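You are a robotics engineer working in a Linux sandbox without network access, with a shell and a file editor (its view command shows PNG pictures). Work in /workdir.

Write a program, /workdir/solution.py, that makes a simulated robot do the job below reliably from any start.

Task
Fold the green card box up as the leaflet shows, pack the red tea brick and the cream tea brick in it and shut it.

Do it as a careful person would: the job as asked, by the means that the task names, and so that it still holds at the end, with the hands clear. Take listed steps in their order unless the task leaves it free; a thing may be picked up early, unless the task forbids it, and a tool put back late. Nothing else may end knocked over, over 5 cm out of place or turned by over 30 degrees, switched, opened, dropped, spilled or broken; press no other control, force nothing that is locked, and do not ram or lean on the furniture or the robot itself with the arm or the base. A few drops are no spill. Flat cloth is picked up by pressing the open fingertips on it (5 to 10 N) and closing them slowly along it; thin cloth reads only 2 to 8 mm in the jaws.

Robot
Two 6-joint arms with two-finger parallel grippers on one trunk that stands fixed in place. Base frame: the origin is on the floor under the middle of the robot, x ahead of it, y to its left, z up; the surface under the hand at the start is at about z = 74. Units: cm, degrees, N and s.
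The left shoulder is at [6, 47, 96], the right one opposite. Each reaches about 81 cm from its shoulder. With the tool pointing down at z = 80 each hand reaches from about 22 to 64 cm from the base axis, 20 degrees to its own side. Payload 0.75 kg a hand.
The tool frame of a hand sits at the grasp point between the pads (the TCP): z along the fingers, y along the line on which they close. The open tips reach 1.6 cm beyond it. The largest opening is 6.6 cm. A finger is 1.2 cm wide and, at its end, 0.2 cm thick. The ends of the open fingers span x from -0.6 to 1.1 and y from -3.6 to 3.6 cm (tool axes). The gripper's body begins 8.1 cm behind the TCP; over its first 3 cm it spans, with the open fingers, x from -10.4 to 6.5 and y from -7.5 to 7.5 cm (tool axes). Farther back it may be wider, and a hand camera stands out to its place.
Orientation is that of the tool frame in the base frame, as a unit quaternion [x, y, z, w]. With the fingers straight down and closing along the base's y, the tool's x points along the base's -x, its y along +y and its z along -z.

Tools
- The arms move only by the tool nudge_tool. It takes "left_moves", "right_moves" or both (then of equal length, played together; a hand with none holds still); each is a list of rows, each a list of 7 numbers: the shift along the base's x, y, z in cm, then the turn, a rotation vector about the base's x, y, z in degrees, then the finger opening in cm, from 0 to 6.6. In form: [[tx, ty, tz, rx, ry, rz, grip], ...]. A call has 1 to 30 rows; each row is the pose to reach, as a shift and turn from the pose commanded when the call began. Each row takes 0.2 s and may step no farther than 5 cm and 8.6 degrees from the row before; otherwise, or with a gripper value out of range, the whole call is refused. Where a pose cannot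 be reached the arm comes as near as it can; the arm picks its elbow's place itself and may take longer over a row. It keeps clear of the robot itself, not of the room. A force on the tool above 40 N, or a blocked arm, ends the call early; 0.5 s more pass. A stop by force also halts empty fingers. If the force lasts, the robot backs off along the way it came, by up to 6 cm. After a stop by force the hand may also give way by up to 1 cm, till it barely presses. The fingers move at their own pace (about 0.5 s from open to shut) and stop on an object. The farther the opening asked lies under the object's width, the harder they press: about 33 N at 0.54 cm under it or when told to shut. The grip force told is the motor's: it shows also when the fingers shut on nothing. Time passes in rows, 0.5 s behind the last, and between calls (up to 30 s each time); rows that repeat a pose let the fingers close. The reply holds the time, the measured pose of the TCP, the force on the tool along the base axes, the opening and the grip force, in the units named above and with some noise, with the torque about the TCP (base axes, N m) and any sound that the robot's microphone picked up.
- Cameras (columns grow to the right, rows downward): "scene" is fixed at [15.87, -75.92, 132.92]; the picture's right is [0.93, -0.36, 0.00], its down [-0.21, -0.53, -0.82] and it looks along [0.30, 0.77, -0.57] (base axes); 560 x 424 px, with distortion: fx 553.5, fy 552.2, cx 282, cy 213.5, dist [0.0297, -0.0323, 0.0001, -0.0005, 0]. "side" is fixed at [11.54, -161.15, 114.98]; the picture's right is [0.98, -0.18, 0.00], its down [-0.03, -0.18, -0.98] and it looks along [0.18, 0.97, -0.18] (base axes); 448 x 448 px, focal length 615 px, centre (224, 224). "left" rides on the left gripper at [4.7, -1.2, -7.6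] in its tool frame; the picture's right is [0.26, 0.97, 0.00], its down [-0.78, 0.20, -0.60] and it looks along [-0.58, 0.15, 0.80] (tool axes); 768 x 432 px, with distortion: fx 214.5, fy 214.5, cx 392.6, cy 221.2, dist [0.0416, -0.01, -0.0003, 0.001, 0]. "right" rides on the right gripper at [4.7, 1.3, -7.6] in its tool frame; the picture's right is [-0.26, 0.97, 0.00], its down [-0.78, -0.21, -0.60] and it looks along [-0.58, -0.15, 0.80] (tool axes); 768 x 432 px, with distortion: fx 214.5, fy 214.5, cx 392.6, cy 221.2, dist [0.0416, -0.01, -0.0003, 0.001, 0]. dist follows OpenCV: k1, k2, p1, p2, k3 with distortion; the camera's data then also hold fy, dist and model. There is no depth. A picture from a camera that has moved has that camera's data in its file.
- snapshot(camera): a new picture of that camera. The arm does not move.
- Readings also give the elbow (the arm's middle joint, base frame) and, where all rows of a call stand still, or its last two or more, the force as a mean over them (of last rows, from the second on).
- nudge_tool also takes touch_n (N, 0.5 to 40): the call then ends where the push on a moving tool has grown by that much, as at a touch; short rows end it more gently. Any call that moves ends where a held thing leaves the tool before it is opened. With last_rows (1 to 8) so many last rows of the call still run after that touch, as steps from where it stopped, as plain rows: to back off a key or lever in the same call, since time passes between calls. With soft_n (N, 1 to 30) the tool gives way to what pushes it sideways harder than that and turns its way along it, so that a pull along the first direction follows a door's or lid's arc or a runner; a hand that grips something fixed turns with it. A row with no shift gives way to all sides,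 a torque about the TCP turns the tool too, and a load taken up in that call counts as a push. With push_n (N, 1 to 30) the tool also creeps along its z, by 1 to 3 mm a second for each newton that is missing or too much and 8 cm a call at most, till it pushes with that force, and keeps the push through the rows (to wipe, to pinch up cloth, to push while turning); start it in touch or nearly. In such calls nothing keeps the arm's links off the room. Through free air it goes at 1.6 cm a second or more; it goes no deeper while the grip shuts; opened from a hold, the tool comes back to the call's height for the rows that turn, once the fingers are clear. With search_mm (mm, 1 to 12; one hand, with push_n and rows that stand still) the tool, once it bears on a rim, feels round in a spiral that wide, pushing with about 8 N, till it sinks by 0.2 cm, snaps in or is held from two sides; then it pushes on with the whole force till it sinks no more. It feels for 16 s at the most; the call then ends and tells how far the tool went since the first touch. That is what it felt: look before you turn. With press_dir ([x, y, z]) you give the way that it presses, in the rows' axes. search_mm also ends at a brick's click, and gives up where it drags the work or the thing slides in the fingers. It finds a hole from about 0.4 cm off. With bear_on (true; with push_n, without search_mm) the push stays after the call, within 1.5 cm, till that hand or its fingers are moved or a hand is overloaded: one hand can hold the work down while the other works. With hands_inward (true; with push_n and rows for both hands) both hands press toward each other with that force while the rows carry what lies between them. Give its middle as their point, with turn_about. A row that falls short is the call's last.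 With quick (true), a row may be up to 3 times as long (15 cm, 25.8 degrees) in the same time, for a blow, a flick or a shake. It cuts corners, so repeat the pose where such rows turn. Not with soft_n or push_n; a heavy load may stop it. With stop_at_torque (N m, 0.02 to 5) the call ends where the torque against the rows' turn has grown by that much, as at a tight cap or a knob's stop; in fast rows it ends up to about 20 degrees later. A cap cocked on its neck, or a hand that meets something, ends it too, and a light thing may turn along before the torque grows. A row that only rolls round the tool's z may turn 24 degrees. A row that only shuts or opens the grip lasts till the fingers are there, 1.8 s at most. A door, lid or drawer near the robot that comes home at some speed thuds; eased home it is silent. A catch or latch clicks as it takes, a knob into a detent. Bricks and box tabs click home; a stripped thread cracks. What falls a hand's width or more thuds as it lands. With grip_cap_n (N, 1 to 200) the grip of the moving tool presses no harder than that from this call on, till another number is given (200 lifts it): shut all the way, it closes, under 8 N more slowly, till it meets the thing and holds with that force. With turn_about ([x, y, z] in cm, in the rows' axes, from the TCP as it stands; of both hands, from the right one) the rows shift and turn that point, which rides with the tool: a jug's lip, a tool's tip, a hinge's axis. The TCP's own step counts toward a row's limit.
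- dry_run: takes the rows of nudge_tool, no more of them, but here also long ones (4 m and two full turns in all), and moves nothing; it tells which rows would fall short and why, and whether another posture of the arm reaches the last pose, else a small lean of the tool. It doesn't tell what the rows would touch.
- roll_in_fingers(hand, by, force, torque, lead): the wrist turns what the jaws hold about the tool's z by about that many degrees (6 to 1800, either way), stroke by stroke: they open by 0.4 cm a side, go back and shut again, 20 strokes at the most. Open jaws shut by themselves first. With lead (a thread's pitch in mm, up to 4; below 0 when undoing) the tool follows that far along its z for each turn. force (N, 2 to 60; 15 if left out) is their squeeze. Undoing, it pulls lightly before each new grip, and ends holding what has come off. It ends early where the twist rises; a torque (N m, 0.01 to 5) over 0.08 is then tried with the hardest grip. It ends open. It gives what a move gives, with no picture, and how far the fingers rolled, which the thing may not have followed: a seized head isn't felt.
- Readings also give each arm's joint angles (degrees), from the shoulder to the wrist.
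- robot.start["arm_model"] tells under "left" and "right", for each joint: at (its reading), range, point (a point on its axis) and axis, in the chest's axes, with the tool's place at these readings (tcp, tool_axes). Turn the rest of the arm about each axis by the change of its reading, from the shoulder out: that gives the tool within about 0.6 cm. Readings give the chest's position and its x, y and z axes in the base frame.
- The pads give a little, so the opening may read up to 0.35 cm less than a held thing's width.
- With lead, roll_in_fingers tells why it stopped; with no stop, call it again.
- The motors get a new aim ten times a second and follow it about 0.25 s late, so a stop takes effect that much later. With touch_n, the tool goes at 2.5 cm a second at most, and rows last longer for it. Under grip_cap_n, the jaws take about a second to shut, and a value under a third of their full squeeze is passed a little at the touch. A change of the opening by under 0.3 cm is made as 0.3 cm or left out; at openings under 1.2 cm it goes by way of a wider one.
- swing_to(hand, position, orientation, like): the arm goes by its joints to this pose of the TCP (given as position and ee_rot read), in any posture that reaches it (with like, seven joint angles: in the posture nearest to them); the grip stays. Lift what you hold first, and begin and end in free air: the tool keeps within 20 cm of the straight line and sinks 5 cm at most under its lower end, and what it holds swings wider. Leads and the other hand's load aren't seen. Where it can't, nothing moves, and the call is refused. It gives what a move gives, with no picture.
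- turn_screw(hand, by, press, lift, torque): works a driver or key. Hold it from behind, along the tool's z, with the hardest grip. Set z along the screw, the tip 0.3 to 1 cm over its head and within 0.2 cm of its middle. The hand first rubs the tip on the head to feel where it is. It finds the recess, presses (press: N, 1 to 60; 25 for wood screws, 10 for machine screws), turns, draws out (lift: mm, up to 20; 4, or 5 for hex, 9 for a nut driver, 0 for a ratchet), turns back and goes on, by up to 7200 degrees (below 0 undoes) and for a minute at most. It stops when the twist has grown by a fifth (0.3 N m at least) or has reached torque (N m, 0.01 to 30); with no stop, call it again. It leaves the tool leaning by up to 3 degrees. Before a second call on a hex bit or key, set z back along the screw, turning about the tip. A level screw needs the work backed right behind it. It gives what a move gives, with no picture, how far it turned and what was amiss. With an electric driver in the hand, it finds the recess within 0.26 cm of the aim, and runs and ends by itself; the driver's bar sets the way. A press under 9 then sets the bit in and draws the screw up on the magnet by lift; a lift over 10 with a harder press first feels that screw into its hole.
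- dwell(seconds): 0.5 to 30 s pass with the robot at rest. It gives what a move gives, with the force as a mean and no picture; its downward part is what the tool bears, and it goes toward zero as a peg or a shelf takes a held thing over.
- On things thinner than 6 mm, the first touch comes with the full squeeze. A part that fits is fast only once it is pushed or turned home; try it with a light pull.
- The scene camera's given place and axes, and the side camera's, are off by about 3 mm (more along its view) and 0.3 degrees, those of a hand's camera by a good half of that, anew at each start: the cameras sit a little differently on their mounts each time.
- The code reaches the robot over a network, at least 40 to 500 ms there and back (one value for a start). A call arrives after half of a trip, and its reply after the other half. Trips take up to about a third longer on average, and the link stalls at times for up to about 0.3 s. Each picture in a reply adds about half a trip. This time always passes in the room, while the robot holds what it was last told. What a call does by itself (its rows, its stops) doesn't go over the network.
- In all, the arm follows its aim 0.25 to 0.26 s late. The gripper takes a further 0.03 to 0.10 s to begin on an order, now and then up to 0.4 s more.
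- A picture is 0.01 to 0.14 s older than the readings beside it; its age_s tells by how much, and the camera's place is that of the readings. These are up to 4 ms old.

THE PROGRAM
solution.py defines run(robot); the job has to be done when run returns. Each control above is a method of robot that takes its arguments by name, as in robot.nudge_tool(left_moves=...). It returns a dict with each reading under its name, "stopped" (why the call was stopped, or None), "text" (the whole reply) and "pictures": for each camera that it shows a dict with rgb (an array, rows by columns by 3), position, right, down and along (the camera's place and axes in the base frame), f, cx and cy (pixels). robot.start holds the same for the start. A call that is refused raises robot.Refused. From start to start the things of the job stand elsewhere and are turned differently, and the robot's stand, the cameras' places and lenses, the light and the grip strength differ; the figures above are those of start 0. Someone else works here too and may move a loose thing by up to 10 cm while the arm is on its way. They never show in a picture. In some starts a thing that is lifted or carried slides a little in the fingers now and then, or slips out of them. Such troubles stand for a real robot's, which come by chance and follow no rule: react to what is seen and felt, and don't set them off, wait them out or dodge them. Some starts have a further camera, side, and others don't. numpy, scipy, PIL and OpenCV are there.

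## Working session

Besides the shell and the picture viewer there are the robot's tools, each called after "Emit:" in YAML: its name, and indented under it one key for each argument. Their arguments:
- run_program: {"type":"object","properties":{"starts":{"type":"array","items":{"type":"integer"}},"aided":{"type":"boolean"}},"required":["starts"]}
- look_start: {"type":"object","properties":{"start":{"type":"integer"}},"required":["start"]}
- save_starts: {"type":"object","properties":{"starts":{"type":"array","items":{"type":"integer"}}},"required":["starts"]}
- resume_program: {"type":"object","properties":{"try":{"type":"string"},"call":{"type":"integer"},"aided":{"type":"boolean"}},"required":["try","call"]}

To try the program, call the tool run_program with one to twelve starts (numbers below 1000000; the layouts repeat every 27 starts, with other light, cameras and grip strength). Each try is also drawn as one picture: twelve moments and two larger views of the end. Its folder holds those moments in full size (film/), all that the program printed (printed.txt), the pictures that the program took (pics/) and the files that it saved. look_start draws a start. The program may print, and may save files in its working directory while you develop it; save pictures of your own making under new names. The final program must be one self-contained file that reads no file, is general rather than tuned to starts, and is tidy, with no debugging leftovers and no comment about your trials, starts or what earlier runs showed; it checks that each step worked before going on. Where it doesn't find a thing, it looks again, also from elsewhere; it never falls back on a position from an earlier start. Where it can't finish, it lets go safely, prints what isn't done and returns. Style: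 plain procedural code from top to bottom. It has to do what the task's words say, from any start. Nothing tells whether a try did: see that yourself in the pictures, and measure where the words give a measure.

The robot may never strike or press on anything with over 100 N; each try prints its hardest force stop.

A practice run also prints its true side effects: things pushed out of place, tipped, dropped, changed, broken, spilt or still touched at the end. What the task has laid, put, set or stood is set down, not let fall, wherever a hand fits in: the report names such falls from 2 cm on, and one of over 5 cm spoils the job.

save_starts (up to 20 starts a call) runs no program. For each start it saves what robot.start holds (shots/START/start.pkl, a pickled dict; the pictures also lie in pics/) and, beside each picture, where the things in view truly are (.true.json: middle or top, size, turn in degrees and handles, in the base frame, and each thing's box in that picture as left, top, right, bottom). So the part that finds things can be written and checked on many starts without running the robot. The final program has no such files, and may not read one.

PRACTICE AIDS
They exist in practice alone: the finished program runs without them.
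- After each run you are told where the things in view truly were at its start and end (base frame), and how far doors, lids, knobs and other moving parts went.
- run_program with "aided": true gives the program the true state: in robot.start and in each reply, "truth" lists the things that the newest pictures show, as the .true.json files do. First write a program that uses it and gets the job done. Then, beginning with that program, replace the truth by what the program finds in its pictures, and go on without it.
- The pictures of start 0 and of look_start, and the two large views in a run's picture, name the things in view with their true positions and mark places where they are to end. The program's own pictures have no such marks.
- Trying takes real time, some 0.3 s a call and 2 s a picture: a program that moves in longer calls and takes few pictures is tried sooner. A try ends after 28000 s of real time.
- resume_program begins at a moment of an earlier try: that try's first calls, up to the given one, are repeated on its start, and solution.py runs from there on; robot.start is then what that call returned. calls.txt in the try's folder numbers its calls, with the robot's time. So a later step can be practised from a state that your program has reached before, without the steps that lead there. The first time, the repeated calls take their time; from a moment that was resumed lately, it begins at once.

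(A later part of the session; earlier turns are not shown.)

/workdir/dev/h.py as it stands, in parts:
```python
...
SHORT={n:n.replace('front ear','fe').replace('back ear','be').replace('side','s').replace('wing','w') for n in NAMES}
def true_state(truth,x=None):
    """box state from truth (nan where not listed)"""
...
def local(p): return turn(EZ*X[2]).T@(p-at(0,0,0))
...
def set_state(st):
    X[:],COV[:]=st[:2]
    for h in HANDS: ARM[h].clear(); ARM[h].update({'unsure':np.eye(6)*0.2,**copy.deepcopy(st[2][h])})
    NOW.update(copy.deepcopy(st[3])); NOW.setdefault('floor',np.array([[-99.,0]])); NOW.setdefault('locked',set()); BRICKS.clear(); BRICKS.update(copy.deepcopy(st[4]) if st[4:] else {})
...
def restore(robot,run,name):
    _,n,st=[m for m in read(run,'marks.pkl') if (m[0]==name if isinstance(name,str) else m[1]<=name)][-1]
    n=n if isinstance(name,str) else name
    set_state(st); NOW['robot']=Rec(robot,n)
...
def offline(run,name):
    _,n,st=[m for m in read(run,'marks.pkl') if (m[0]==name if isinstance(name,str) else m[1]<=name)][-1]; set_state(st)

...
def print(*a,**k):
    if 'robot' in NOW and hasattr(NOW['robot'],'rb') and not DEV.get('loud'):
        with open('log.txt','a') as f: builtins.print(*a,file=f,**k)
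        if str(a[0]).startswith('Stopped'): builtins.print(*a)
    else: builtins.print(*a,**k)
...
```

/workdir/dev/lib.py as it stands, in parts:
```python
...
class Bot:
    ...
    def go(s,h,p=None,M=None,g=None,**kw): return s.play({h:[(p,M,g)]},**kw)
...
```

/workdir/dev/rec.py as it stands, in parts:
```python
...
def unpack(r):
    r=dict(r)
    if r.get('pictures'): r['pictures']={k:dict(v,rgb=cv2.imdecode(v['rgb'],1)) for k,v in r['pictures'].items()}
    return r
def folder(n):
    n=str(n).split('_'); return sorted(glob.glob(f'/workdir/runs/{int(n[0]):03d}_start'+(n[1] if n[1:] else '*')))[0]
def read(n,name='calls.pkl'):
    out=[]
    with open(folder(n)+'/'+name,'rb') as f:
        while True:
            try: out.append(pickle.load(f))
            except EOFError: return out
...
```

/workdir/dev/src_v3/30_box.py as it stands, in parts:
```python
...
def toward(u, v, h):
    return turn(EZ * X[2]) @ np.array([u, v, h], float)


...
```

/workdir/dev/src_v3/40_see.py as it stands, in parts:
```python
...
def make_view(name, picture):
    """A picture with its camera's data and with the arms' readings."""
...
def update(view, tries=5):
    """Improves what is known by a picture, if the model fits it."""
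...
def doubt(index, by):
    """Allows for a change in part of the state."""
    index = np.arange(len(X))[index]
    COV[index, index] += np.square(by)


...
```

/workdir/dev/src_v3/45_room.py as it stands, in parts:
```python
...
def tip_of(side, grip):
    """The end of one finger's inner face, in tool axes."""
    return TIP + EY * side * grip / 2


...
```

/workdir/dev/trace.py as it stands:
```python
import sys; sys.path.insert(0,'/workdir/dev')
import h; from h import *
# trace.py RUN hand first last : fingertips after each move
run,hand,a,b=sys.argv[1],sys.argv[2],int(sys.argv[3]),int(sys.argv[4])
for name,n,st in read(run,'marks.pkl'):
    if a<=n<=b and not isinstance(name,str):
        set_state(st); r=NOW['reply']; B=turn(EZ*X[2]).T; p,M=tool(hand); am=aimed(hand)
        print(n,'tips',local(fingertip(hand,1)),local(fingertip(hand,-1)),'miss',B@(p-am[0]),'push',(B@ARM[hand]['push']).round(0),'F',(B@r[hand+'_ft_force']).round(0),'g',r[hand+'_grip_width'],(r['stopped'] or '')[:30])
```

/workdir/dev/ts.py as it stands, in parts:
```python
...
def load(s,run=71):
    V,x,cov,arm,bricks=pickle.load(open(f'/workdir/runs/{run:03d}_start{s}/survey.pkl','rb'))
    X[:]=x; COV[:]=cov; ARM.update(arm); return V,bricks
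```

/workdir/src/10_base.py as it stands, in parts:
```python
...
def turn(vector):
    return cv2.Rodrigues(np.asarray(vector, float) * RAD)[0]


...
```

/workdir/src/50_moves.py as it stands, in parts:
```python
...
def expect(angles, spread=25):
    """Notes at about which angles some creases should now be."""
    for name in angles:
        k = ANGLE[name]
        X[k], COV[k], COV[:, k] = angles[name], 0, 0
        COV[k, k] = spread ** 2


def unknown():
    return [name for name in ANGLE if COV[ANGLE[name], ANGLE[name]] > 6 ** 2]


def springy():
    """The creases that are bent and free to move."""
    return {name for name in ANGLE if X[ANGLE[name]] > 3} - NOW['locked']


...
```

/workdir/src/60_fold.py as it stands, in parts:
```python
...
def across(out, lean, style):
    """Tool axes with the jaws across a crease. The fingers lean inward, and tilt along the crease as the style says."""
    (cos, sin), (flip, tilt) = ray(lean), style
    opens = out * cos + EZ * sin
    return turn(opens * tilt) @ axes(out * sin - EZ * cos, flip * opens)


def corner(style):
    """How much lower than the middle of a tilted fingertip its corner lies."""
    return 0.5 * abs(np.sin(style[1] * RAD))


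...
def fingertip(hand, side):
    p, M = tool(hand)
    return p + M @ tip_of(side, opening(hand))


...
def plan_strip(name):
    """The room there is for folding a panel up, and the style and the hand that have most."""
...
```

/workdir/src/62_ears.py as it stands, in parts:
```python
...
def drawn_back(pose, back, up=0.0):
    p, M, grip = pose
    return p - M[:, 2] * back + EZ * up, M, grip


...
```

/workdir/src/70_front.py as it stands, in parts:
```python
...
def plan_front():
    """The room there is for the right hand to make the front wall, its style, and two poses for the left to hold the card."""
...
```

```bash
cd /workdir && python dev/trace.py 74_30 right 125 136 | cut -c1-130; python - <<'E'
import sys; sys.path.insert(0,'dev')
from h import *
offline('74_30',125); print(X[:3],plan_strip('side+'), X[OFFSET['right']], ARM['right']['aim'])
E
cut -c1-150 runs/074_start39/log.txt
```

```text
125 tips [0.03 6.47 1.45] [ 0.03 12.63  0.89] miss [0.03 0.06 0.08] push [0. 0. 0.] F [ 7. -4.  2.] g 6.19 
126 tips [0.21 6.33 0.74] [ 0.19 12.46  0.15] miss [ 0.2  -0.09 -0.06] push [ 0.  0. -6.] F [-1.  1.  9.] g 6.16 
127 tips [0.23 6.32 0.65] [ 0.19 12.46  0.15] miss [ 0.21 -0.09 -0.05] push [ 0.  0. -6.] F [-5.  3.  6.] g 6.16 
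128 tips [0.25 6.34 0.57] [ 0.21 12.48  0.15] miss [ 0.22 -0.06 -0.04] push [ 0.  0. -6.] F [-2.  2.  6.] g 6.16 
129 tips [0.22 6.32 0.43] [ 0.22 12.47  0.14] miss [ 0.22 -0.08 -0.06] push [ 0.  0. -6.] F [-1.  0.  7.] g 6.16 
130 tips [0.23 6.31 0.38] [ 0.26 12.52  0.17] miss [ 0.24 -0.05 -0.02] push [ 0.  0. -6.] F [-4.  2.  6.] g 6.21 
131 tips [0.33 6.27 0.39] [ 0.35 12.48  0.17] miss [ 0.33 -0.1  -0.1 ] push [ 0.  0. -3.] F [-0. -0.  2.] g 6.21 
132 tips [0.33 6.32 0.36] [ 0.32 12.51  0.16] miss [ 0.32 -0.06 -0.12] push [  0.   0. -16.] F [-1.  1. 15.] g 6.19 
133 tips [0.33 6.38 0.41] [ 0.3  11.68  0.23] miss [ 0.31 -0.01 -0.06] push [  0.  -3. -17.] F [-6.  8. 11.] g 5.3 
134 tips [0.35 6.9  0.52] [0.34 8.83 2.26] miss [ 0.33  0.09 -0.49] push [  0.  -3. -17.] F [-1.  3. 15.] g 2.6 
136 tips [0.35 6.54 0.52] [ 0.31 11.89  3.64] miss [ 0.32 -0.26 -0.02] push [ 0.  0. -5.] F [ 7. -3.  4.] g 6.19 
[  44.46   -1.64 -111.21] (0.625, (-1, 25), 'right') [-0.75  0.15 -0.27  0.89 -1.08 -1.55] [ 36.45  58.69  54.02  22.11  52.05 -42.34]
== mark find the things call 0
#14 r 145/207 at(31.4,13.3,-34)
#16 r 136/236 unmet front
#19 r 123/155 d(0.3,0.1,0.2)
#22 l 203/259 d(0.1,0.1,0.2)
#24 l 145/225 unmet s-,be-
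#27 l 226/251
#30 brick red 0.55 [ 51.8  -3.8 111. ] d(-0.0,-0.0,0)
#33 brick cream 0.78 [55.4 10.7 51. ] d(0.1,0.1,0)
== mark make room call 33
carry red [ 51.8  -3.8 111. ] -> [ 34.    38.   -17.81] left (-1, -32, 8) 0.5
#35 brick red 0.87 [ 52.   -3.6 111. ] d(0.2,0.2,0)
grasp 4.39
#45 brick red 0.89 [ 33.8  38.1 162. ] d(0.0,-0.1,0)
== mark fold the sides up call 45
#47 l 122/153
#61 prise side+ rest -0 a 1.2 lean -2.9 span 5.35 got (5.33, -0.26)->2.54 f 0.0 is 22
#65 l MISS 52/112 unk s+ d(0.5,0.9,0.2) s+=22[30]
#67 l 129/155 d(-0.1,0.1,0.4) at(30.7,12.6,-34) s+=22
#69 l 131/171 unmet front
#76 prise side+ rest 22 a 2.0 lean -1.4 span 5.80 got (5.57, -0.12)->3.65 f 8.7 is 80
#80 l 90/105 s+=40
#85 bend side+ rest 41 g 1.63 f 0.0 tips [-0.15  6.06  0.33] [-0.17  7.43  1.21] want 150 is 113
#90 l MISS 47/92 unk s+ d(0.5,1.1,0.8) s+=66[82]
#92 l 145/194 d(0.8,1.6,0.8) s+=66[90]
slide [ 30.78  12.92 -33.76] -> [ 36.  11. -50.] left side+ (1, 0)
#94 l MISS 33/64
#96 l MISS 96/179
#98 l MISS 121/268
#101 l MISS 39/155
#104 l MISS 19/144
#107 l 94/151 unmet s+,fe+ d(-0.1,0.3,0.5) at(29.9,11.6,-34)
#115 l MISS 5/75 unk s+ d(3.3,-1.4,-18.9) at(36.0,11.0,-50) s+=52[90]
#117 l MISS 48/130 unk s+
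#119 l 136/151 d(-0.1,0.3,0.2) at(32.6,12.6,-31) s+=52
#121 l 139/189
#134 prise side- rest -0 a 1.2 lean -3.2 span 5.35 got (5.4, -0.3)->2.47 f 0.1 is 18
#138 l 126/167 s-=18
#145 prise side- rest 18 a 1.8 lean -1.4 span 5.80 got (5.38, -0.12)->3.48 f 11.5 is 64
#149 l MISS 60/148 unk s- d(-0.8,-1.0,0.6) s-=31
#151 l 177/229 unmet front d(-0.2,0.2,0.3) at(33.1,14.2,-32)
#153 l 129/178 unmet front
#162 prise side- rest 29 a 2.2 lean -1.4 span 5.80 got (5.26, -0.15)->2.86 f 4.7 is 82
#166 l MISS 57/145 unk s- d(-0.8,-1.2,0.2) s-=41[30]
#168 l 166/193 d(-0.2,0.3,0.1) at(33.8,15.5,-32) s-=41
#170 l 154/161
#175 bend side- rest 38 g 1.34 f 0.0 tips [-0.37 -5.79  0.35] [-0.37 -6.93  1.06] want 150 is 110
#180 l 112/203 unmet s+,be+ d(-0.8,-1.0,-0.7) s-=64[82]
#182 l MISS 65/181 unk s+
#184 l MISS 52/96 unk s+
#187 l 209/277 unmet s- d(-0.1,0.0,0.2) at(34.6,16.9,-31) s+=53
#190 l 111/114 s-=64
#192 l 155/160
#197 bend side- rest 63 g 2.5 f 4.6 tips [-0.16 -3.95  0.42] [-0.15 -6.06  1.78] want 150 is 141
#202 l 142/152 s+=53[48] s-=84
== mark fold the ears in call 202
Stopped: there is no place for the box where the hands have room. Not done: fold the ears in, make the front wall, fold the wings and the flap, raise 
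```

```bash
cd /workdir && cut -c1-150 runs/074_start33/log.txt | sed -n '9,200p' | grep -v '^#[0-9]* [lr] [0-9/]*$' | head -120
```

```text
#33 brick cream 0.70 [ 57.9 -12.1  39. ] d(0.1,-0.6,0)
== mark make room call 33
== mark fold the sides up call 33
#50 prise side+ rest -0 a 1.2 lean -2.2 span 5.35 got (5.21, -0.23)->2.64 f 0.1 is 4
#54 l 117/138 s+=4
#66 prise side+ rest 3 a 1.4 lean -2.7 span 5.52 got (5.51, -0.26)->3.76 f 10.3 is 48
#70 l 95/121 d(0.3,0.0,-0.6) s+=24[27]
#79 prise side+ rest 27 a 2.1 lean -1.4 span 5.80 got (5.74, -0.19)->3.12 f 0.0 is 108
#83 l 93/95 at(36.7,10.8,-47) s+=54
#90 bend side+ rest 55 g 2.09 f 3.6 tips [-0.15  4.8   0.38] [-0.15  6.55  1.53] want 150 is 137
#95 l 86/90 s+=82
slide [ 36.5   10.36 -47.53] -> [ 38.  13. -50.] left side+ (1, 0)
#104 l 65/105 unmet s- at(38.1,12.8,-50)
#116 prise side- rest -0 a 1.2 lean -5.6 span 5.35 got (5.19, -0.51)->3.72 f 12.8 is 47
#120 l 106/158 s-=20
#126 prise side- rest 21 a 1.9 lean -1.4 span 5.80 got (5.68, -0.14)->3.65 f 0.0 is 96
#130 l 129/140 at(38.8,13.0,-50) s-=49
#135 bend side- rest 48 g 1.69 f 0.0 tips [-0.28 -5.59  0.27] [-0.3  -7.02  1.18] want 150 is 116
#140 l MISS 69/151 unk s- d(-0.6,-0.8,-1.1) s-=68[82]
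#142 l 150/228 unmet s+,be+ d(-0.8,-1.0,-1.1) s-=68[89]
#144 l 54/87 unk s+ d(-0.6,-0.8,0.0)
#147 l 165/272 d(0.2,-0.1,-0.9) at(39.7,13.6,-50)
== mark fold the ears in call 147
#150 r MISS 48/97
#152 r MISS 146/316
#154 r 140/201 unmet s-
#157 r 154/165 s-=68
#168 ear front ear+ got 0.17->0.19 want 147 is 146
#175 l 109/141 fe+=87[83]
#187 ear back ear+ got 0.17->0.17 want 147 is 146
#194 l 125/151 be+=87
slide [ 39.79  13.55 -49.09] -> [ 42.  13. -75.] left side- (-1, 0)
#204 l 188/222 d(0.3,-0.0,-0.3) at(41.7,12.7,-75)
#207 r 161/168 d(0.4,-0.2,-0.4)
#218 ear back ear- got 0.17->0.17 want 147 is 146
#225 l 166/209 be-=87[90]
#233 r 127/137 d(0.3,-0.0,-0.5)
#239 ear front ear- got 0.17->0.19 want 147 is 147
#246 r 174/221 fe-=87[85]
== mark make the front wall call 246
slide [ 41.74  12.64 -75.34] -> [ 40.   5. -55.] left side- (-1, 0)
#249 l 199/236 d(0.3,-0.3,-0.3)
#256 l 165/200 at(39.9,5.2,-55)
#273 lift is 0/0/0
#277 r 112/144 front=0[3]
#282 r 90/97 front=0
#292 lift is 0/1/1
#311 lift is 57/10/8
#315 r 107/126 front=26
#331 hem (40, 58, 11) g 0.19 is 37/64/9
#333 hem (6, 106, 10) g 0.19 is 10/105/8
#335 hem (8, 60, 5) g 0.17 is 8/61/3
#340 r 118/142 unk top front=13 top=54 inner=2[6]
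#354 raised is 85/51/2
#358 roll 95 tip [ 3.31 -0.14  4.7 ] is 91/69/15
#367 roll 130 tip [3.27 0.18 4.04] is 91/82/12
#370 roll 172 tip [4.11 0.77 4.14] is 91/84/10
#373 squeeze 16 g 0.0 clicks 0 is 67/92/5
#376 stroke g 0.0 clicks 0 is 38/75/4
#380 squeeze 22 g 0.0 clicks 0 is 44/56/3
#383 stroke g 0.0 clicks 0 is 33/89/6
#387 squeeze 200 g 0.0 clicks 0 is 42/56/3
#390 stroke g 0.0 clicks 0 is 31/87/6
#394 squeeze 13 g 0.0 clicks 0 is 42/56/3
#397 stroke g 0.0 clicks 0 is 31/89/6
#401 squeeze 19 g 0.06 clicks 0 is 42/56/3
#404 stroke g 0.0 clicks 0 is 31/88/6
#409 r MISS 1/169 unk front,inner d(4.5,-7.9,2.4) front=46[60] inner=3[40]
#411 r 184/226 unk inner d(0.3,-0.3,-0.4) at(35.8,12.7,-58) front=46 top=56[49] inner=3[12] be-=87
slide [ 35.76  12.69 -58.29] -> [ 40.   5. -55.] left side+ (1, 0)
#423 l 52/56 at(40.1,5.0,-55)
#435 raised is 86/51/3
#439 roll 95 tip [ 3.39 -0.2   4.73] is 92/67/18
#448 roll 130 tip [3.2  0.31 4.08] is 91/81/15
#451 roll 172 tip [4.09 0.79 4.2 ] is 91/83/12
#454 squeeze 16 g 0.0 clicks 0 is 69/92/7
#457 stroke g 0.0 clicks 0 is 32/80/7
#461 squeeze 22 g 0.0 clicks 0 is 47/56/5
#464 stroke g 0.0 clicks 0 is 37/89/8
#468 squeeze 200 g 0.0 clicks 0 is 48/56/5
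#471 stroke g 0.0 clicks 0 is 39/89/8
#475 squeeze 13 g 0.0 clicks 0 is 47/56/5
#478 stroke g 0.0 clicks 0 is 38/88/8
#482 squeeze 19 g 0.0 clicks 0 is 47/56/5
#485 stroke g 0.0 clicks 0 is 37/90/8
#490 r MISS 0/139 unk front,inner d(2.3,-8.5,8.4) front=48[60] inner=5[40]
#492 r 185/227 d(0.3,-0.4,-0.5) at(38.1,13.2,-64) front=48[45] inner=5[13]
slide [ 38.09  13.18 -63.69] -> [ 40.   5. -55.] left side+ (1, 0)
#503 l 52/58 at(40.0,5.0,-55)
#509 r 128/179 top=56[52]
#515 raised is 89/50/5
#519 roll 95 tip [ 3.34 -0.15  4.8 ] is 92/66/18
#528 roll 130 tip [3.2  0.31 4.13] is 91/79/17
#531 roll 172 tip [3.72 0.87 4.23] is 91/80/17
#534 squeeze 16 g 0.0 clicks 0 is 70/90/9
#537 stroke g 0.0 clicks 0 is 36/76/8
#541 squeeze 22 g 0.0 clicks 0 is 47/57/7
#544 stroke g 0.0 clicks 0 is 39/89/10
#548 squeeze 200 g 0.0 clicks 0 is 47/57/7
#551 stroke g 0.0 clicks 0 is 38/88/10
#555 squeeze 13 g 0.0 clicks 0 is 47/57/7
#558 stroke g 0.0 clicks 0 is 39/88/10
#562 squeeze 19 g 0.0 clicks 0 is 46/57/7
#565 stroke g 0.0 clicks 0 is 38/90/10
#570 r MISS 1/123 unk front,inner d(4.0,-7.7,2.7) front=50[60] inner=7[40]
#572 r 174/216 d(0.3,-0.4,-0.8) at(36.2,12.4,-58) front=50[47] inner=7[14]
slide [ 36.23  12.41 -58.26] -> [ 40.   5. -55.] left side+ (1, 0)
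#582 l 51/58 at(40.0,5.2,-55)
#594 raised is 90/49/6
#598 roll 95 tip [ 3.29 -0.1   4.82] is 92/65/20
#607 roll 130 tip [3.14 0.32 4.14] is 91/78/19
#610 roll 172 tip [3.65 0.79 4.22] is 91/78/19
#613 squeeze 16 g 0.08 clicks 0 is 72/88/10
#616 stroke g 0.0 clicks 0 is 63/101/8
JAM 617 the front wall is not locked stopped in row 2 (right hand): the force on the tool passed its limit at 44 N (the readings are from after the st
#623 l 198/242 d(0.1,-0.3,-0.6) at(39.0,8.0,-56) front=53
Stopped: the front wall is not locked. Not done: make the front wall, fold the wings and the flap, raise the back wall, pack the red brick, pack the c
```

```bash
cd /workdir && cat runs/072_*/printed.txt runs/074_start{27,33,44,51,39}/log.txt | grep prise | awk '{print $3,$5,$9,$13,$14,$16,$18}' | sort -k2,2n | column -t | head -90 | paste - - | cut -c1-140
```

```text
bash: column: command not found
```

```bash
cd /workdir && for f in runs/072_*/printed.txt runs/074_start{27,33,44,51,39}/log.txt; do echo "$f: $(grep prise $f | sed -E 's/.*prise ([a-z+-]+) rest (-?[0-9]+) a [0-9.]+ lean ([-0-9.]+) span ([0-9.]+) got \(([0-9.]+), ([-0-9.]+)\)->([0-9.]+) f ([0-9.]+) is ([-0-9]+)/\1:\2(\6)>\9/' | tr '\n' ' ')"; done; python dev/trace.py 74_33 left 106 116 | cut -c1-130;  python dev/trace.py 74_30 right 44 57 | cut -c1-130 | tail -5
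```

```text
runs/072_start0/printed.txt: side+:-0(-0.24)>1 side+:-2(-0.24)>6 side+:3(-0.25)>47 side+:20(-0.08)>92 side-:0(-0.22)>0 side-:3(-0.26)>17 side-:18(-0.15)>63 side-:31(-0.18)>114 
runs/072_start20/printed.txt: side+:0(-0.23)>3 side+:2(-0.22)>46 side+:22(-0.14)>109 side-:-0(-0.27)>21 side-:20(-0.09)>69 wing+:0(-0.21)>3 wing+:-1(-0.26)>49 wing+:28(-0.12)>131 wing-:-0(-0.27)>23 wing-:22(-0.11)>120 flap:-0(-0.25)>54 flap:27(-0.12)>131 
runs/074_start27/log.txt: side+:-0(-0.55)>0 side+:-1(-0.2)>45 side+:24(-0.14)>108 side-:-0(-0.22)>21 side-:22(-0.17)>110 wing+:-0(-0.28)>0 wing+:-3(-0.27)>12 wing+:7(-0.13)>56 wing+:34(-0.13)>127 wing-:-0(-0.48)>51 wing-:27(-0.12)>128 flap:0(-0.2)>46 flap:23(-0.12)>127 
runs/074_start33/log.txt: side+:-0(-0.23)>4 side+:3(-0.26)>48 side+:27(-0.19)>108 side-:-0(-0.51)>47 side-:21(-0.14)>96 
runs/074_start44/log.txt: side+:-0(-0.26)>55 side+:26(-0.12)>104 side-:0(-0.28)>6 side-:5(-0.18)>47 side-:26(-0.18)>114 wing+:-0(-0.27)>46 wing+:25(-0.14)>128 wing-:-0(-0.24)>23 wing-:17(-0.11)>113 flap:0(-0.24)>47 flap:25(-0.1)>120 
runs/074_start51/log.txt: side-:0(-0.23)>21 side-:23(-0.16)>102 side+:-0(-0.25)>5 side+:3(-0.22)>44 side+:18(-0.13)>59 side+:27(-0.15)>100 wing+:-0(-0.29)>19 wing+:22(-0.12)>118 wing-:-0(-0.22)>21 wing-:18(-0.1)>60 wing-:27(-0.11)>116 flap:-0(-0.24)>47 flap:22(-0.12)>127 
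runs/074_start39/log.txt: side+:-0(-0.26)>22 side+:22(-0.12)>80 side-:-0(-0.3)>18 side-:18(-0.12)>64 side-:29(-0.15)>82 
107 tips [ 0.15 -6.47  1.16] [  0.14 -12.5    0.58] miss [ 0.14 -0.03 -0.01] push [0. 0. 0.] F [-6.  2.  1.] g 6.06 
108 tips [-0.12 -6.28  1.11] [ -0.07 -12.31   0.53] miss [-0.09  0.17 -0.06] push [0. 0. 0.] F [-5.  2.  2.] g 6.06 
109 tips [-0.   -6.45  1.2 ] [  0.   -12.48   0.63] miss [-0.01 -0.    0.03] push [0. 0. 0.] F [-5.  1.  2.] g 6.06 
110 tips [-0.47 -6.32  0.1 ] [ -0.47 -12.37  -0.49] miss [-0.45  0.12 -0.49] push [ 0.  0. -6.] F [1. 0. 2.] g 6.08 
111 tips [-0.46 -6.33  0.08] [ -0.5  -12.41  -0.43] miss [-0.46  0.08 -0.42] push [ 0.  0. -6.] F [ 2. -0.  3.] g 6.1 
112 tips [-0.47 -6.44  0.1 ] [ -0.49 -12.47  -0.45] miss [-0.47  0.01 -0.33] push [ 0.  0. -3.] F [-2.  1. -2.] g 6.06 
113 tips [-0.41 -6.42  0.09] [ -0.42 -12.5   -0.46] miss [-0.4   0.   -0.34] push [  0.   0. -16.] F [ 0.  2. 13.] g 6.1 
114 tips [-0.38 -6.47  0.07] [ -0.39 -11.63  -0.44] miss [-0.37 -0.04 -0.21] push [  0.   3. -17.] F [-4. -3. 20.] g 5.19 
115 tips [-0.34 -7.61  0.34] [ -0.41 -10.38   2.82] miss [-0.35 -1.09 -0.15] push [  0.   3. -17.] F [-3. -6. 16.] g 3.72 
52 tips [  0.17 -12.55   0.21] [ 0.12 -6.36  0.39] miss [0.13 0.02 0.06] push [ 0.  0. -6.] F [ 6. -1. 11.] g 6.19 
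53 tips [  0.09 -12.54   0.23] [ 0.11 -6.35  0.41] miss [0.09 0.05 0.01] push [ 0.  0. -3.] F [ 2. -0.  2.] g 6.19 
54 tips [  0.02 -12.55   0.18] [ 0.03 -6.37  0.4 ] miss [ 0.02  0.03 -0.02] push [  0.   0. -16.] F [-5.  0. 14.] g 6.19 
55 tips [  0.05 -11.74   0.17] [ 0.05 -6.38  0.37] miss [ 0.04 -0.01 -0.03] push [  0.   3. -17.] F [ 4. -4. 17.] g 5.36 
56 tips [ 0.11 -8.73  2.23] [ 0.09 -6.79  0.49] miss [ 0.09  0.05 -0.48] push [  0.   3. -17.] F [ 3. -5. 13.] g 2.6 
```

```bash
cd /workdir && cat > dev/tb.py <<'E'
"""benchmark of the first look after a prise or bend"""
import sys,re; sys.path.insert(0,'/workdir/dev')
import h; from h import *
import pickle,os
def cases():
    if os.path.exists('/workdir/dev/cases.pkl'): return pickle.load(open('/workdir/dev/cases.pkl','rb'))
    out=[]
    for run in ('74_27','74_33','74_39','74_44','74_51','74_30'):
        c=read(run); marks=[m for m in read(run,'marks.pkl')]
        L=open(h.sys.modules['rec'].folder(run)+'/log.txt').read()
        for m in re.finditer(r'#(\d+) (prise|bend) (\S+) rest \S+ .*?(?:want (\d+) )?is (\S+)\n#(\d+) ([lr])',L):
            n=int(m[6])
            if run=='74_30' and n>140: continue
            st=[x for x in marks if x[1]<n][-1][2]
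            before=[k for k in range(int(m[1])) if c[k][0]=='snapshot'][-1]
            out.append((run,n,m[3],30 if m[2]=='prise' else 0.55*int(m[4]),st,c[n],true_state(c[before][2]['truth'])[0]))
    pickle.dump(out,open('/workdir/dev/cases.pkl','wb')); return out
def bench(fn,show=True):
    bad=miss=0; t=time.time(); C=cases(); sl=[]
    for run,n,name,exp,st,call,tb in C:
        set_state(st); hand=call[1]['camera']; view=make_view(hand,unpack(call[2])['pictures'][hand]); s=true_state(call[2]['truth'])[0]
        d0=X[:3]-tb[:3]; expect({name:exp}); ok=fn(view,hand,name)
        d=X[:3]-s[:3]-d0; e=X[ANGLE[name]]-s[ANGLE[name]]; m,k=NOW['fit']; sl.append(s[:3]-tb[:3])
        wrong=ok and (np.hypot(*d[:2])>0.5 or (abs(e)>6 and name not in unknown())); bad+=wrong; miss+=not ok
        if show and (wrong or not ok): print(run,n,name,'WRONG' if wrong else 'miss',f'{m.sum():.0f}/{k.sum():.0f}',d.round(1),round(e),'slid',sl[-1].round(1))
    print(len(C),'cases wrong',bad,'miss',miss,f'{(time.time()-t)/len(C):.2f}s each'); return np.array(sl)
def mk(sd,tries):
    def f(view,hand,name):
        doubt(slice(0,3),sd); doubt(OFFSET[hand],0.1); doubt([ANGLE[k] for k in springy()],1.5); return update(view,tries)
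    return f
if __name__=='__main__':
    sl=bench(mk((0.4,0.4,1.2),5)); print('slides',np.nanpercentile(np.hypot(sl[:,0],sl[:,1]),[50,80,95,100]),np.nanpercentile(np.abs(sl[:,2]),[50,80,95,100]))
    bench(mk((1,1,1.5),8))
E
python dev/tb.py
```

```text
74_33 140 side- miss 69/151 [-1.  -0.8 -0.6] 14 slid [1.  0.8 0.6]
74_39 65 side+ miss 52/112 [ 0.5  0.8 -0. ] 8 slid [-0.5 -0.8  0. ]
74_39 90 side+ miss 47/92 [0.5 0.9 0.7] 17 slid [-0.5 -0.9 -0.7]
74_39 149 side- miss 60/148 [-0.6 -1.2  0.1] -1 slid [ 0.6  1.2 -0.1]
74_39 166 side- miss 57/145 [-0.6 -1.4 -0.1] -11 slid [0.6 1.4 0.1]
74_39 180 side- WRONG 112/203 [-0.8 -1.3 -0.5] 18 slid [0.7 1.6 0.2]
74_44 114 side- WRONG 88/147 [ 0.4  0.  -1.2] 16 slid [-1.4 -0.   2. ]
74_44 125 side- miss 40/123 [ 2.7 -0.3 -0. ] 58 slid [-2.7  0.3  0. ]
74_51 121 side+ miss 46/102 [ 1.2  0.3 -0. ] 4 slid [-1.2 -0.3  0. ]
74_51 440 wing- miss 13/59 [-1.5  0.   1.6] 2 slid [ 1.5 -0.  -1.6]
74_51 457 wing- miss 11/57 [-0.5  0.4  4.2] -29 slid [ 0.5 -0.4 -4.2]
74 cases wrong 2 miss 9 0.82s each
slides [0.41 0.84 1.41 2.71] [0.26 0.72 1.81 4.22]
74_27 358 wing+ WRONG 126/145 [ 0.   0.  -0.2] 11 slid [0.1 0.1 0.4]
74 cases wrong 1 miss 0 0.72s each
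```

```bash
cd /workdir && grep -h "lift is" runs/074_start{27,44,51}/log.txt | tr '\n' ';'; echo; python dev/trace.py 74_33 right 268 272 | cut -c1-120; python dev/trace.py 74_33 right 287 291 | cut -c1-120; for s in 27 51; do sed -n '/mark shut/,$p' runs/074_start$s/log.txt | cut -c1-110; done;  python dev/trace.py 74_27 right 615 620 | cut -c1-120; python dev/trace.py 74_51 right 638 643 | cut -c1-120
```

```text
#257 lift is 56/10/9;#264 lift is -0/1/1;#282 lift is 57/10/8;#270 lift is -0/0/1;#289 lift is 58/9/8;
268 tips [11.93 -0.18  1.09] [16.64 -0.2  -0.16] miss [ 0.04 -0.18 -0.34] push [ 0.  0. -3.] F [ 0. -5.  6.] g 4.88 
269 tips [10.75 -0.19  1.18] [15.58 -0.22 -0.12] miss [-0.17 -0.19 -0.27] push [-9. -0. -2.] F [ 8. -5. -1.] g 5.0 
270 tips [10.74 -0.2   1.44] [15.58 -0.22  0.14] miss [-0.16 -0.18 -0.47] push [-8.  0.  2.] F [ 8. -4. -3.] g 5.02 
271 tips [ 6.86 -0.65  4.49] [11.55 -0.41  3.15] miss [-3.66 -0.51  0.28] push [-8.  0.  1.] F [-1. -0. -3.] g 4.88 
272 tips [ 4.57 -0.09  8.41] [ 9.27 -0.04  7.11] miss [-1.15 -0.07  0.22] push [-3.  0.  0.] F [ 2. -6. -0.] g 4.88 
287 tips [11.75 -0.32  1.19] [16.46 -0.32 -0.11] miss [-0.12 -0.29 -0.26] push [ 0.  0. -3.] F [-0. -4.  4.] g 4.88 
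288 tips [10.78 -0.31  1.31] [15.6  -0.34 -0.01] miss [-0.14 -0.3  -0.15] push [-9. -0. -2.] F [ 9. -7.  0.] g 5.0 
289 tips [10.74 -0.26  1.56] [15.58 -0.28  0.25] miss [-0.16 -0.24 -0.36] push [-8.  0.  2.] F [ 9. -4. -4.] g 5.02 
290 tips [ 6.73 -0.66  4.62] [11.41 -0.42  3.26] miss [-3.78 -0.52  0.4 ] push [-8.  0.  1.] F [ 1. -1. -2.] g 4.88 
291 tips [ 4.37 -0.14  8.73] [ 9.07 -0.05  7.41] miss [-1.34 -0.1   0.52] push [-3.  0.  0.] F [ 2. -5. -0.] g 4.88 
== mark shut the lid call 575
slide [ 44.08   5.25 -55.83] -> [ 44.   7. -70.] left side- (-1, 0)
#578 l 177/195
#585 l 176/192 at(43.9,6.8,-70)
#588 r 83/87
#592 l 77/90 d(-0.4,0.4,-0.2) flap=63[66]
#595 back up is 88/9/63
#602 beside is 91/56/63
#609 pushed [ 5.37 -0.49  6.93] is 91/42/96
#615 down [ 5.14 -0.74  5.09] is 91/44/101
#617 off is 88/58/58
JAM 619 the lid does not stay shut stopped in row 3 (right hand): the force on the tool passed its limit at 40
#625 l MISS 11/136 unk back,lid d(-1.8,2.1,-4.7) back=50[55] lid=34[55] be-=87[84]
#627 l 125/157 d(-0.2,0.4,-0.0) at(45.3,5.2,-66) back=50 lid=34[50]
#630 r 87/93
#634 l 74/116 d(-0.3,0.2,0.0)
#637 back up is 91/60/61
#643 beside is 91/64/61
#650 pushed [ 5.24 -0.37  6.94] is 90/56/116
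#656 down [ 5.11 -0.62  4.9 ] is 89/65/120
#658 off is 86/72/72
#664 pressed is 90/86/34
see_lid [(-61, array([87., 94.])), (-24, array([85., 75.])), (113, array([57., 51.]))]
#674 l 118/128 d(-0.3,0.6,0.0) back=52[57] lid=53 flap=44[63]
#677 r 85/90 d(-0.2,0.3,0.2)
#681 l 117/126 d(-0.2,0.1,-0.5) at(45.3,4.5,-67) back=52
#684 back up is 76/62/nan
#690 beside is 82/66/44
#697 pushed [ 6.   -0.09  6.71] is 85/58/84
#703 down [ 5.37 -0.69  4.63] is 82/67/107
#705 off is 83/70/57
#711 pressed is 88/86/46
see_lid [(-20, array([87., 94.])), (-30, array([85., 75.])), (58, array([57., 54.]))]
#721 l 86/141 unmet w- unk flap d(-1.2,0.2,0.2) back=52[57] lid=53 flap=47[71] w+=92[95] w-=91[95]
#724 r 115/136 d(-0.4,0.2,0.4) at(46.0,4.0,-69) lid=53[56]
#728 l 120/125 d(-0.1,0.1,-0.3) back=52 lid=53 flap=47[65]
#731 back up is 83/71/47
#737 beside is 86/74/47
#744 pushed [ 5.8  -0.02  7.2 ] is 84/76/87
#750 down [ 5.54 -0.57  4.93] is 85/80/116
#752 off is 86/84/90
#758 pressed is 88/95/84
see_lid [(146, array([86., 94.])), (131, array([93., 84.])), (-14, array([69., 57.]))]
#768 l 150/159 d(0.2,0.3,-0.2) at(46.9,4.0,-71) back=87 lid=96 flap=84
== mark shut the lid call 593
slide [ 44.23   5.11 -50.25] -> [ 44.   7. -70.] left side- (-1, 0)
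#596 l 170/191 be-=85
#603 l 172/186 at(44.0,6.9,-70) back=45
#606 r 79/84
#610 l 72/87 d(-0.2,0.4,0.1) flap=62[65]
#613 back up is 89/10/62
#619 beside is 91/56/62
#626 pushed [ 5.3  -0.54  7.16] is 91/41/87
#632 down [ 5.15 -0.89  5.07] is 91/44/95
#634 off is 87/60/53
#640 pressed is 91/68/54
JAM 642 the lid does not stay shut stopped in row 2 (right hand): the force on the tool passed its limit at 43
#650 l MISS 76/154 unk back,lid d(-1.4,1.8,-5.5) back=51[55] lid=39[55] flap=56[65]
#652 l 150/172 d(0.0,0.2,-0.4) at(45.2,5.5,-65) back=51 lid=39[44]
#655 r 107/112
#659 l MISS 0/15
#661 l 189/199 lid=39
#665 back up is 90/60/56
#673 beside is 87/76/56
#680 pushed [ 5.67 -0.09  6.88] is 84/76/94
#686 down [ 5.36 -0.54  4.76] is 86/83/118
#688 off is 86/88/90
#694 pressed is 89/94/86
see_lid [(154, array([86., 94.])), (167, array([95., 81.])), (-10, array([71., 55.]))]
#704 l 183/215 d(0.2,0.0,-0.1) back=87[95] lid=95[81] flap=85[75] be-=89[85]
616 tips [ 7.91 -0.18  5.92] [ 7.91 -0.18  5.92] miss [-0.09 -0.17 -0.08] push [0. 0. 0.] F [-3.  7. -3.] g 0.0 
618 tips [8.93 1.   4.07] [8.93 1.   4.07] miss [-0.53  0.96  3.01] push [0. 0. 0.] F [  8. -13.  21.] g 0.0 
619 tips [8.96 1.76 4.34] [8.96 1.76 4.34] miss [0. 0. 0.] push [0. 0. 0.] F [0. 0. 1.] g 0.0 stopped in row 3 (right ha
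620 tips [8.99 1.78 4.39] [8.99 1.78 4.39] miss [0.04 0.01 0.05] push [0. 0. 0.] F [1. 0. 2.] g 0.0 
638 tips [8.96 1.58 3.83] [8.96 1.58 3.83] miss [0.88 1.5  3.38] push [  0.   0. -10.] F [ 12. -16.  33.] g 0.0 
639 tips [8.98 1.58 3.85] [8.98 1.58 3.85] miss [0.9  1.49 3.4 ] push [  0.   0. -10.] F [ 12. -15.  31.] g 0.0 
642 tips [9.15 1.98 4.14] [9.15 1.98 4.14] miss [1.08 1.88 3.68] push [  0.   0. -10.] F [1. 0. 0.] g 0.0 stopped in row
643 tips [9.17 1.97 4.13] [9.17 1.97 4.13] miss [1.09 1.87 3.67] push [  0.   0. -10.] F [1. 1. 1.] g 0.0 
```

```bash
cd /workdir && echo 27; python dev/trace.py 74_27 left 594 616 | cut -c1-110 | awk '{k=$3$4$5$6$7$8; if(k!=p)print; p=k}'; echo 44; python dev/trace.py 74_44 left 594 621 | cut -c1-110| awk '{k=$3$4$5$6$7$8; if(k!=p)print; p=k}'; python dev/show.py 74_27 right 602 609 615 617 -s 0.7
```

```text
27
594 tips [-10.21   0.12   5.12] [-5.17  0.18  9.35] miss [-0.23  0.15 -0.18] push [0. 0. 0.] F [-3. -1.  2.] g
596 tips [-7.86  0.2   1.8 ] [-2.81  0.25  6.05] miss [-0.19  0.22 -0.04] push [ 2. -0. -4.] F [-3. -1.  6.] g
597 tips [-7.35  0.1   2.32] [-3.32  0.14  5.65] miss [-0.21  0.12 -0.42] push [ 2. -0. -4.] F [-1.  1.  1.] g
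598 tips [-7.33  0.1   2.34] [-3.32  0.12  5.67] miss [-0.2   0.11 -0.4 ] push [ 2. -0. -4.] F [-1.  1.  1.] g
599 tips [-7.32  0.11  2.37] [-3.32  0.11  5.68] miss [-0.2   0.11 -0.38] push [ 2. -0. -4.] F [-1.  1.  0.] g
600 tips [-7.32  0.1   2.39] [-3.31  0.1   5.7 ] miss [-0.19  0.1  -0.36] push [ 2. -0. -4.] F [-1.  1.  1.] g
601 tips [-7.31  0.09  2.41] [-3.3   0.1   5.72] miss [-0.18  0.1  -0.34] push [ 2. -0. -4.] F [-1.  1.  0.] g
603 tips [-7.17  0.04  2.5 ] [-3.18  0.07  5.84] miss [-0.06  0.06 -0.24] push [ 3. -0. -3.] F [-2.  0.  1.] g
604 tips [-7.13  0.05  2.54] [-3.14  0.08  5.87] miss [-0.02  0.06 -0.2 ] push [ 3. -0. -3.] F [-2. -0.  0.] g
605 tips [-7.   -0.04  2.61] [-3.01 -0.01  5.95] miss [ 0.11 -0.02 -0.13] push [ 5.  0. -3.] F [-1.  1.  1.] g
606 tips [-6.88 -0.05  2.72] [-2.91 -0.02  6.08] miss [ 0.21 -0.03 -0.01] push [ 5.  0. -3.] F [-5. -0.  4.] g
607 tips [-6.84 -0.05  2.75] [-2.89 -0.02  6.11] miss [ 0.24 -0.03  0.02] push [ 6. -0. -3.] F [-3. -0.  1.] g
608 tips [-6.81 -0.04  2.83] [-2.85 -0.02  6.19] miss [ 0.28 -0.02  0.1 ] push [ 6. -0. -3.] F [-4. -0.  2.] g
610 tips [-6.77 -0.05  2.86] [-2.81 -0.03  6.22] miss [ 0.31 -0.04  0.12] push [ 6. -0. -3.] F [-3. -0.  1.] g
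611 tips [-6.49  0.03  3.06] [-2.7   0.01  6.18] miss [0.32 0.02 0.43] push [ 5. -0. -5.] F [-8. -4. 11.] g 4.
612 tips [-6.45  0.03  3.01] [-2.64  0.01  6.12] miss [0.37 0.02 0.38] push [ 5. -0. -5.] F [-5. -1.  8.] g 4.
613 tips [-6.39  0.07  3.06] [-2.5   0.05  6.08] miss [0.39 0.06 0.65] push [ 5. -0. -5.] F [-10.  -4.  13.] g
614 tips [-6.44  0.02  3.01] [-2.5   0.05  6.05] miss [0.37 0.04 0.61] push [ 5. -0. -8.] F [-3.  1. 14.] g 4.
616 tips [-6.59 -0.07  2.57] [-2.63 -0.02  5.57] miss [ 0.24 -0.05  0.16] push [ 5. -0. -8.] F [1. 2. 9.] g 4.
44
594 tips [-10.18   0.24   5.01] [-5.12  0.33  9.2 ] miss [-0.19  0.28 -0.3 ] push [0. 0. 0.] F [-5. -2.  3.] g
596 tips [-7.99 -0.01  1.54] [-2.9   0.04  5.74] miss [-0.29  0.02 -0.31] push [ 2. -0. -4.] F [-3.  0.  5.] g
597 tips [-7.39 -0.08  2.14] [-3.37 -0.03  5.46] miss [-0.26 -0.05 -0.6 ] push [ 2. -0. -4.] F [-0.  1. -1.] g
598 tips [-7.37 -0.09  2.15] [-3.35 -0.05  5.47] miss [-0.24 -0.07 -0.59] push [ 2. -0. -4.] F [ 1.  1. -0.] g
599 tips [-7.36 -0.1   2.19] [-3.34 -0.05  5.5 ] miss [-0.23 -0.07 -0.56] push [ 2. -0. -4.] F [-0.  1. -1.] g
600 tips [-7.35 -0.11  2.2 ] [-3.33 -0.07  5.51] miss [-0.21 -0.09 -0.55] push [ 2. -0. -4.] F [ 1.  1. -0.] g
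602 tips [-7.16 -0.07  2.35] [-3.15 -0.03  5.67] miss [-0.03 -0.05 -0.39] push [ 3.  0. -3.] F [-1.  0.  1.] g
603 tips [-7.05 -0.04  2.41] [-3.05 -0.03  5.75] miss [ 0.07 -0.04 -0.33] push [ 3.  0. -3.] F [-1. -0. -1.] g
604 tips [-6.98 -0.2   2.45] [-2.98 -0.17  5.8 ] miss [ 0.13 -0.18 -0.29] push [ 5.  0. -3.] F [-1. -0. -1.] g
605 tips [-6.91 -0.27  2.52] [-2.95 -0.26  5.85] miss [ 0.18 -0.25 -0.23] push [ 5.  0. -3.] F [-2. -0. -0.] g
606 tips [-6.9  -0.27  2.54] [-2.93 -0.25  5.87] miss [ 0.2  -0.24 -0.21] push [ 6.  0. -3.] F [-4. -1.  0.] g
607 tips [-6.9  -0.26  2.55] [-2.91 -0.25  5.9 ] miss [ 0.21 -0.24 -0.19] push [ 6.  0. -3.] F [-4.  0. -0.] g
609 tips [-6.88 -0.25  2.56] [-2.9  -0.24  5.91] miss [ 0.22 -0.23 -0.18] push [ 6.  0. -3.] F [-3.  2. -1.] g
610 tips [-6.84 -0.21  2.53] [-2.94 -0.24  5.69] miss [ 0.03 -0.22 -0.07] push [ 5. -0. -5.] F [-7. -3.  7.] g
611 tips [-6.83 -0.21  2.52] [-2.92 -0.23  5.68] miss [ 0.05 -0.21 -0.08] push [ 5. -0. -5.] F [-7. -2.  7.] g
612 tips [-6.8  -0.19  2.36] [-2.82 -0.19  5.36] miss [ 0.05 -0.19 -0.04] push [ 5. -0. -5.] F [-8. -3.  8.] g
613 tips [-6.83 -0.21  2.31] [-2.82 -0.2   5.32] miss [ 0.03 -0.2  -0.09] push [ 5. -0. -8.] F [1. 2. 7.] g 5.
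615 tips [-6.96 -0.29  2.07] [-2.96 -0.27  5.03] miss [-0.09 -0.27 -0.35] push [ 5. -0. -8.] F [0. 2. 4.] g 4.
617 tips [-6.97 -0.28  2.04] [-2.97 -0.26  5.01] miss [-0.1  -0.27 -0.37] push [ 5. -0. -8.] F [1. 2. 5.] g 4.
618 tips [-6.97 -0.29  2.03] [-2.97 -0.27  5.  ] miss [-0.1  -0.28 -0.38] push [ 5. -0. -8.] F [0. 3. 5.] g 4.
619 tips [-7.34 -0.43  1.41] [-2.91 -0.41  4.34] miss [-0.2  -0.4  -0.56] push [ 4. -0. -8.] F [-3. -1.  5.] g
620 tips [-7.4  -0.44  1.22] [-2.83 -0.4   4.01] miss [-0.18 -0.41 -0.53] push [  4.  -0. -12.] F [-2. -1.  9.
621 tips [-7.33 -0.41  1.18] [-2.75 -0.42  4.01] miss [-0.12 -0.4  -0.41] push [  4.  -0. -20.] F [-1.  1. 16.
[602, 609, 615, 617]
```

View /workdir/v.png

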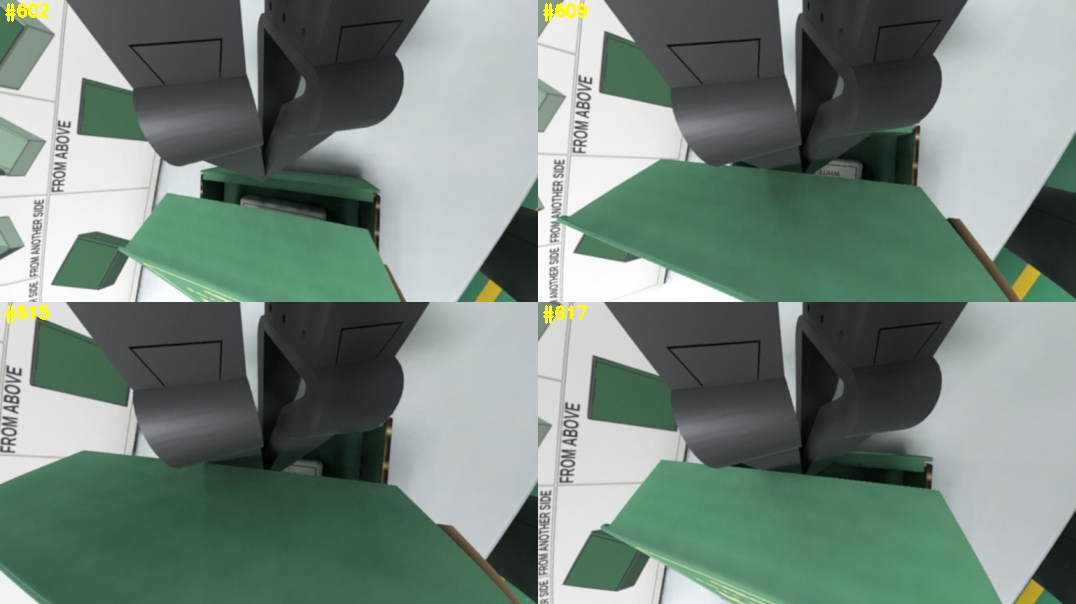

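```bash
cd /workdir && cat > dev/slid.py <<'E'
import sys; sys.path.insert(0,'/workdir/dev')
from h import *
run,a,b=sys.argv[1],int(sys.argv[2]),int(sys.argv[3]); c=read(run); p0=None
for n in range(a,b+1):
    if c[n][0]=='snapshot':
        s,t=true_state(c[n][2]['truth'])
        if np.isnan(s[0]): continue
        p0=s[:3].copy() if p0 is None else p0
        print(n,'slid',(turn(EZ*p0[2]).T@np.r_[s[:2]-p0[:2],0])[:2].round(2),round(s[2]-p0[2],1),t,' '.join(f"{SHORT[k]}={s[ANGLE[k]]:.0f}" for k in sys.argv[4].split(',')))
E
K=back,lid,flap,wing+,wing-; python dev/slid.py 74_27 592 617 $K; python dev/slid.py 74_51 610 634 $K;python dev/slid.py 74_51 661 694 $K; python dev/slid.py 74_44 592 622 $K; python dev/trace.py 74_27 right 589 591 | cut -c1-100; python dev/trace.py 74_27 right 596 596 | cut -c1-100
```

```text
592 slid [0. 0.] 0.0 (0, 74.1) back=nan lid=4 flap=63 w+=96 w-=94
595 slid [ 0.95 -0.  ] -0.1 (0, 74.1) back=88 lid=9 flap=63 w+=96 w-=94
602 slid [ 1.09 -0.02] 0.1 (0, 74.1) back=91 lid=56 flap=63 w+=96 w-=94
609 slid [ 1.91 -0.1 ] 0.1 (0, 74.1) back=91 lid=42 flap=96 w+=96 w-=94
615 slid [ 2.21 -0.07] -0.3 (0, 74.1) back=91 lid=44 flap=101 w+=nan w-=94
617 slid [ 2.24 -0.08] -0.6 (0, 74.1) back=88 lid=58 flap=58 w+=96 w-=94
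610 slid [0. 0.] 0.0 (0, 74.1) back=nan lid=5 flap=62 w+=92 w-=93
613 slid [ 0.74 -0.01] 0.1 (0, 74.1) back=89 lid=10 flap=62 w+=92 w-=93
619 slid [0.9  0.04] 0.3 (0, 74.1) back=91 lid=56 flap=62 w+=92 w-=93
626 slid [ 1.86 -0.13] 0.5 (0, 74.1) back=91 lid=41 flap=87 w+=92 w-=93
632 slid [ 2.09 -0.08] 0.1 (0, 74.1) back=91 lid=44 flap=95 w+=nan w-=93
634 slid [ 2.1  -0.07] 0.1 (0, 74.1) back=87 lid=60 flap=53 w+=92 w-=93
661 slid [0. 0.] 0.0 (0, 74.1) back=nan lid=39 flap=56 w+=92 w-=93
665 slid [ 0.01 -0.01] -0.1 (0, 74.1) back=90 lid=60 flap=56 w+=92 w-=93
673 slid [-0.02  0.  ] 0.1 (0, 74.1) back=87 lid=76 flap=56 w+=92 w-=93
680 slid [ 0.01 -0.01] -0.1 (0, 74.1) back=84 lid=76 flap=94 w+=92 w-=93
686 slid [-0.05  0.02] -0.1 (0, 74.1) back=86 lid=83 flap=118 w+=91 w-=92
688 slid [-0.12 -0.06] -0.1 (0, 74.1) back=86 lid=88 flap=90 w+=91 w-=92
694 slid [-0.09 -0.07] -0.1 (0, 74.1) back=89 lid=94 flap=86 w+=91 w-=92
592 slid [0. 0.] 0.0 (0, 74.1) back=nan lid=4 flap=61 w+=92 w-=96
595 slid [-0.04  0.04] -0.2 (0, 74.2) back=91 lid=18 flap=61 w+=92 w-=96
601 slid [-0.14 -0.03] -0.3 (0, 74.1) back=89 lid=72 flap=61 w+=92 w-=96
608 slid [ 0.09 -0.01] -0.3 (0, 74.1) back=85 lid=73 flap=97 w+=92 w-=96
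614 slid [ 0.19 -0.01] -0.3 (0, 74.1) back=85 lid=80 flap=115 w+=92 w-=96
616 slid [ 0.03 -0.06] -0.2 (0, 74.1) back=86 lid=84 flap=90 w+=91 w-=96
622 slid [-0.06 -0.2 ] -0.7 (0, 74.1) back=90 lid=94 flap=86 w+=91 w-=95
589 tips [ 8.36 -0.01  0.9 ] [ 8.36 -0.01  0.9 ] miss [ 0.26 -0.01  0.  ] push [0. 0. 0.] F [ 2. -5.
590 tips [ 8.45 -0.14  0.15] [ 8.45 -0.14  0.15] miss [ 0.35 -0.13 -0.24] push [  0.   0. -10.] F [ 
591 tips [ 8.45 -0.14  0.15] [ 8.45 -0.14  0.15] miss [ 0.35 -0.13 -0.25] push [  0.   0. -10.] F [ 
596 tips [8.82 0.14 0.16] [8.82 0.14 0.16] miss [ 0.43 -0.03 -0.24] push [  0.   0. -10.] F [ 1. -0.
```

```bash
cd /workdir && cat > solution.py <<'E'
import sys; sys.path.insert(0,'/workdir/dev')
import h
from h import *
def edge(style,angle,back,lean,grip):
    M = across(toward(1, 0, 0), lean, style)
    cos, sin = ray(angle) * (8.83 + back)
    return at(6.92 + cos, 0, sin + corner(style)) - M @ tip_of(style[0], grip), M, grip
def height():
    t=true_state(NOW['robot'].snapshot(camera='right')['truth'])[0]; a=np.radians(np.cumsum([t[ANGLE[n]] for n in WALL]))
    return np.sin(a)@[4.1,0.68,4.05]
def run(robot):
    restore(robot,'74_33',263); hand='right'; style=plan_front()[1]; print(style)
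    for F,lean,down in ((8,-15,1.5),(8,-15,6),(12,-15,1.5),(5,-15,1.5),(8,-4,1.5),(8,-30,1.5),(8,-45,3),(12,-30,5),(8,-15,1.5)):
      try:
        g=5 if lean>-20 else 3
        E=lambda a,b=0: edge(style,a,b,lean,g)
        go(hand,*drawn_back(E(0,0.9),0,3),push=(0,0,0)); go(hand,*drawn_back(E(0,0.9),0,0.8)); ARM[hand]['spot']=tip_of(style[0],g)
        go(hand,*E(0,0.9),push=-EZ*4); t0=local(fingertip(hand,style[0]))
        go(hand,*E(0),push=toward(-F-1,0,-down)); t1=local(fingertip(hand,style[0])); out=f'F{F} lean{lean} down{down}: table {t0[2]:.2f} in {t1[0]:.2f} {t1[2]-t0[2]:.2f} card {height():.2f} |'
        for a in (4,8,8,8,12):
            go(hand,*E(a),push=toward(-F,0,1),rest=0); t=local(fingertip(hand,style[0])); out+=f' ({t[0]:.1f}) {t[2]-t0[2]:.2f}/{height():.2f}'
            if t[0]<14.5: break
        print(out)
        go(hand,*E(12,1.5),push=(0,0,0))
      except Jam as j: print('jam',j)
E
python -c "import solution"
```

```text
(no output)
```

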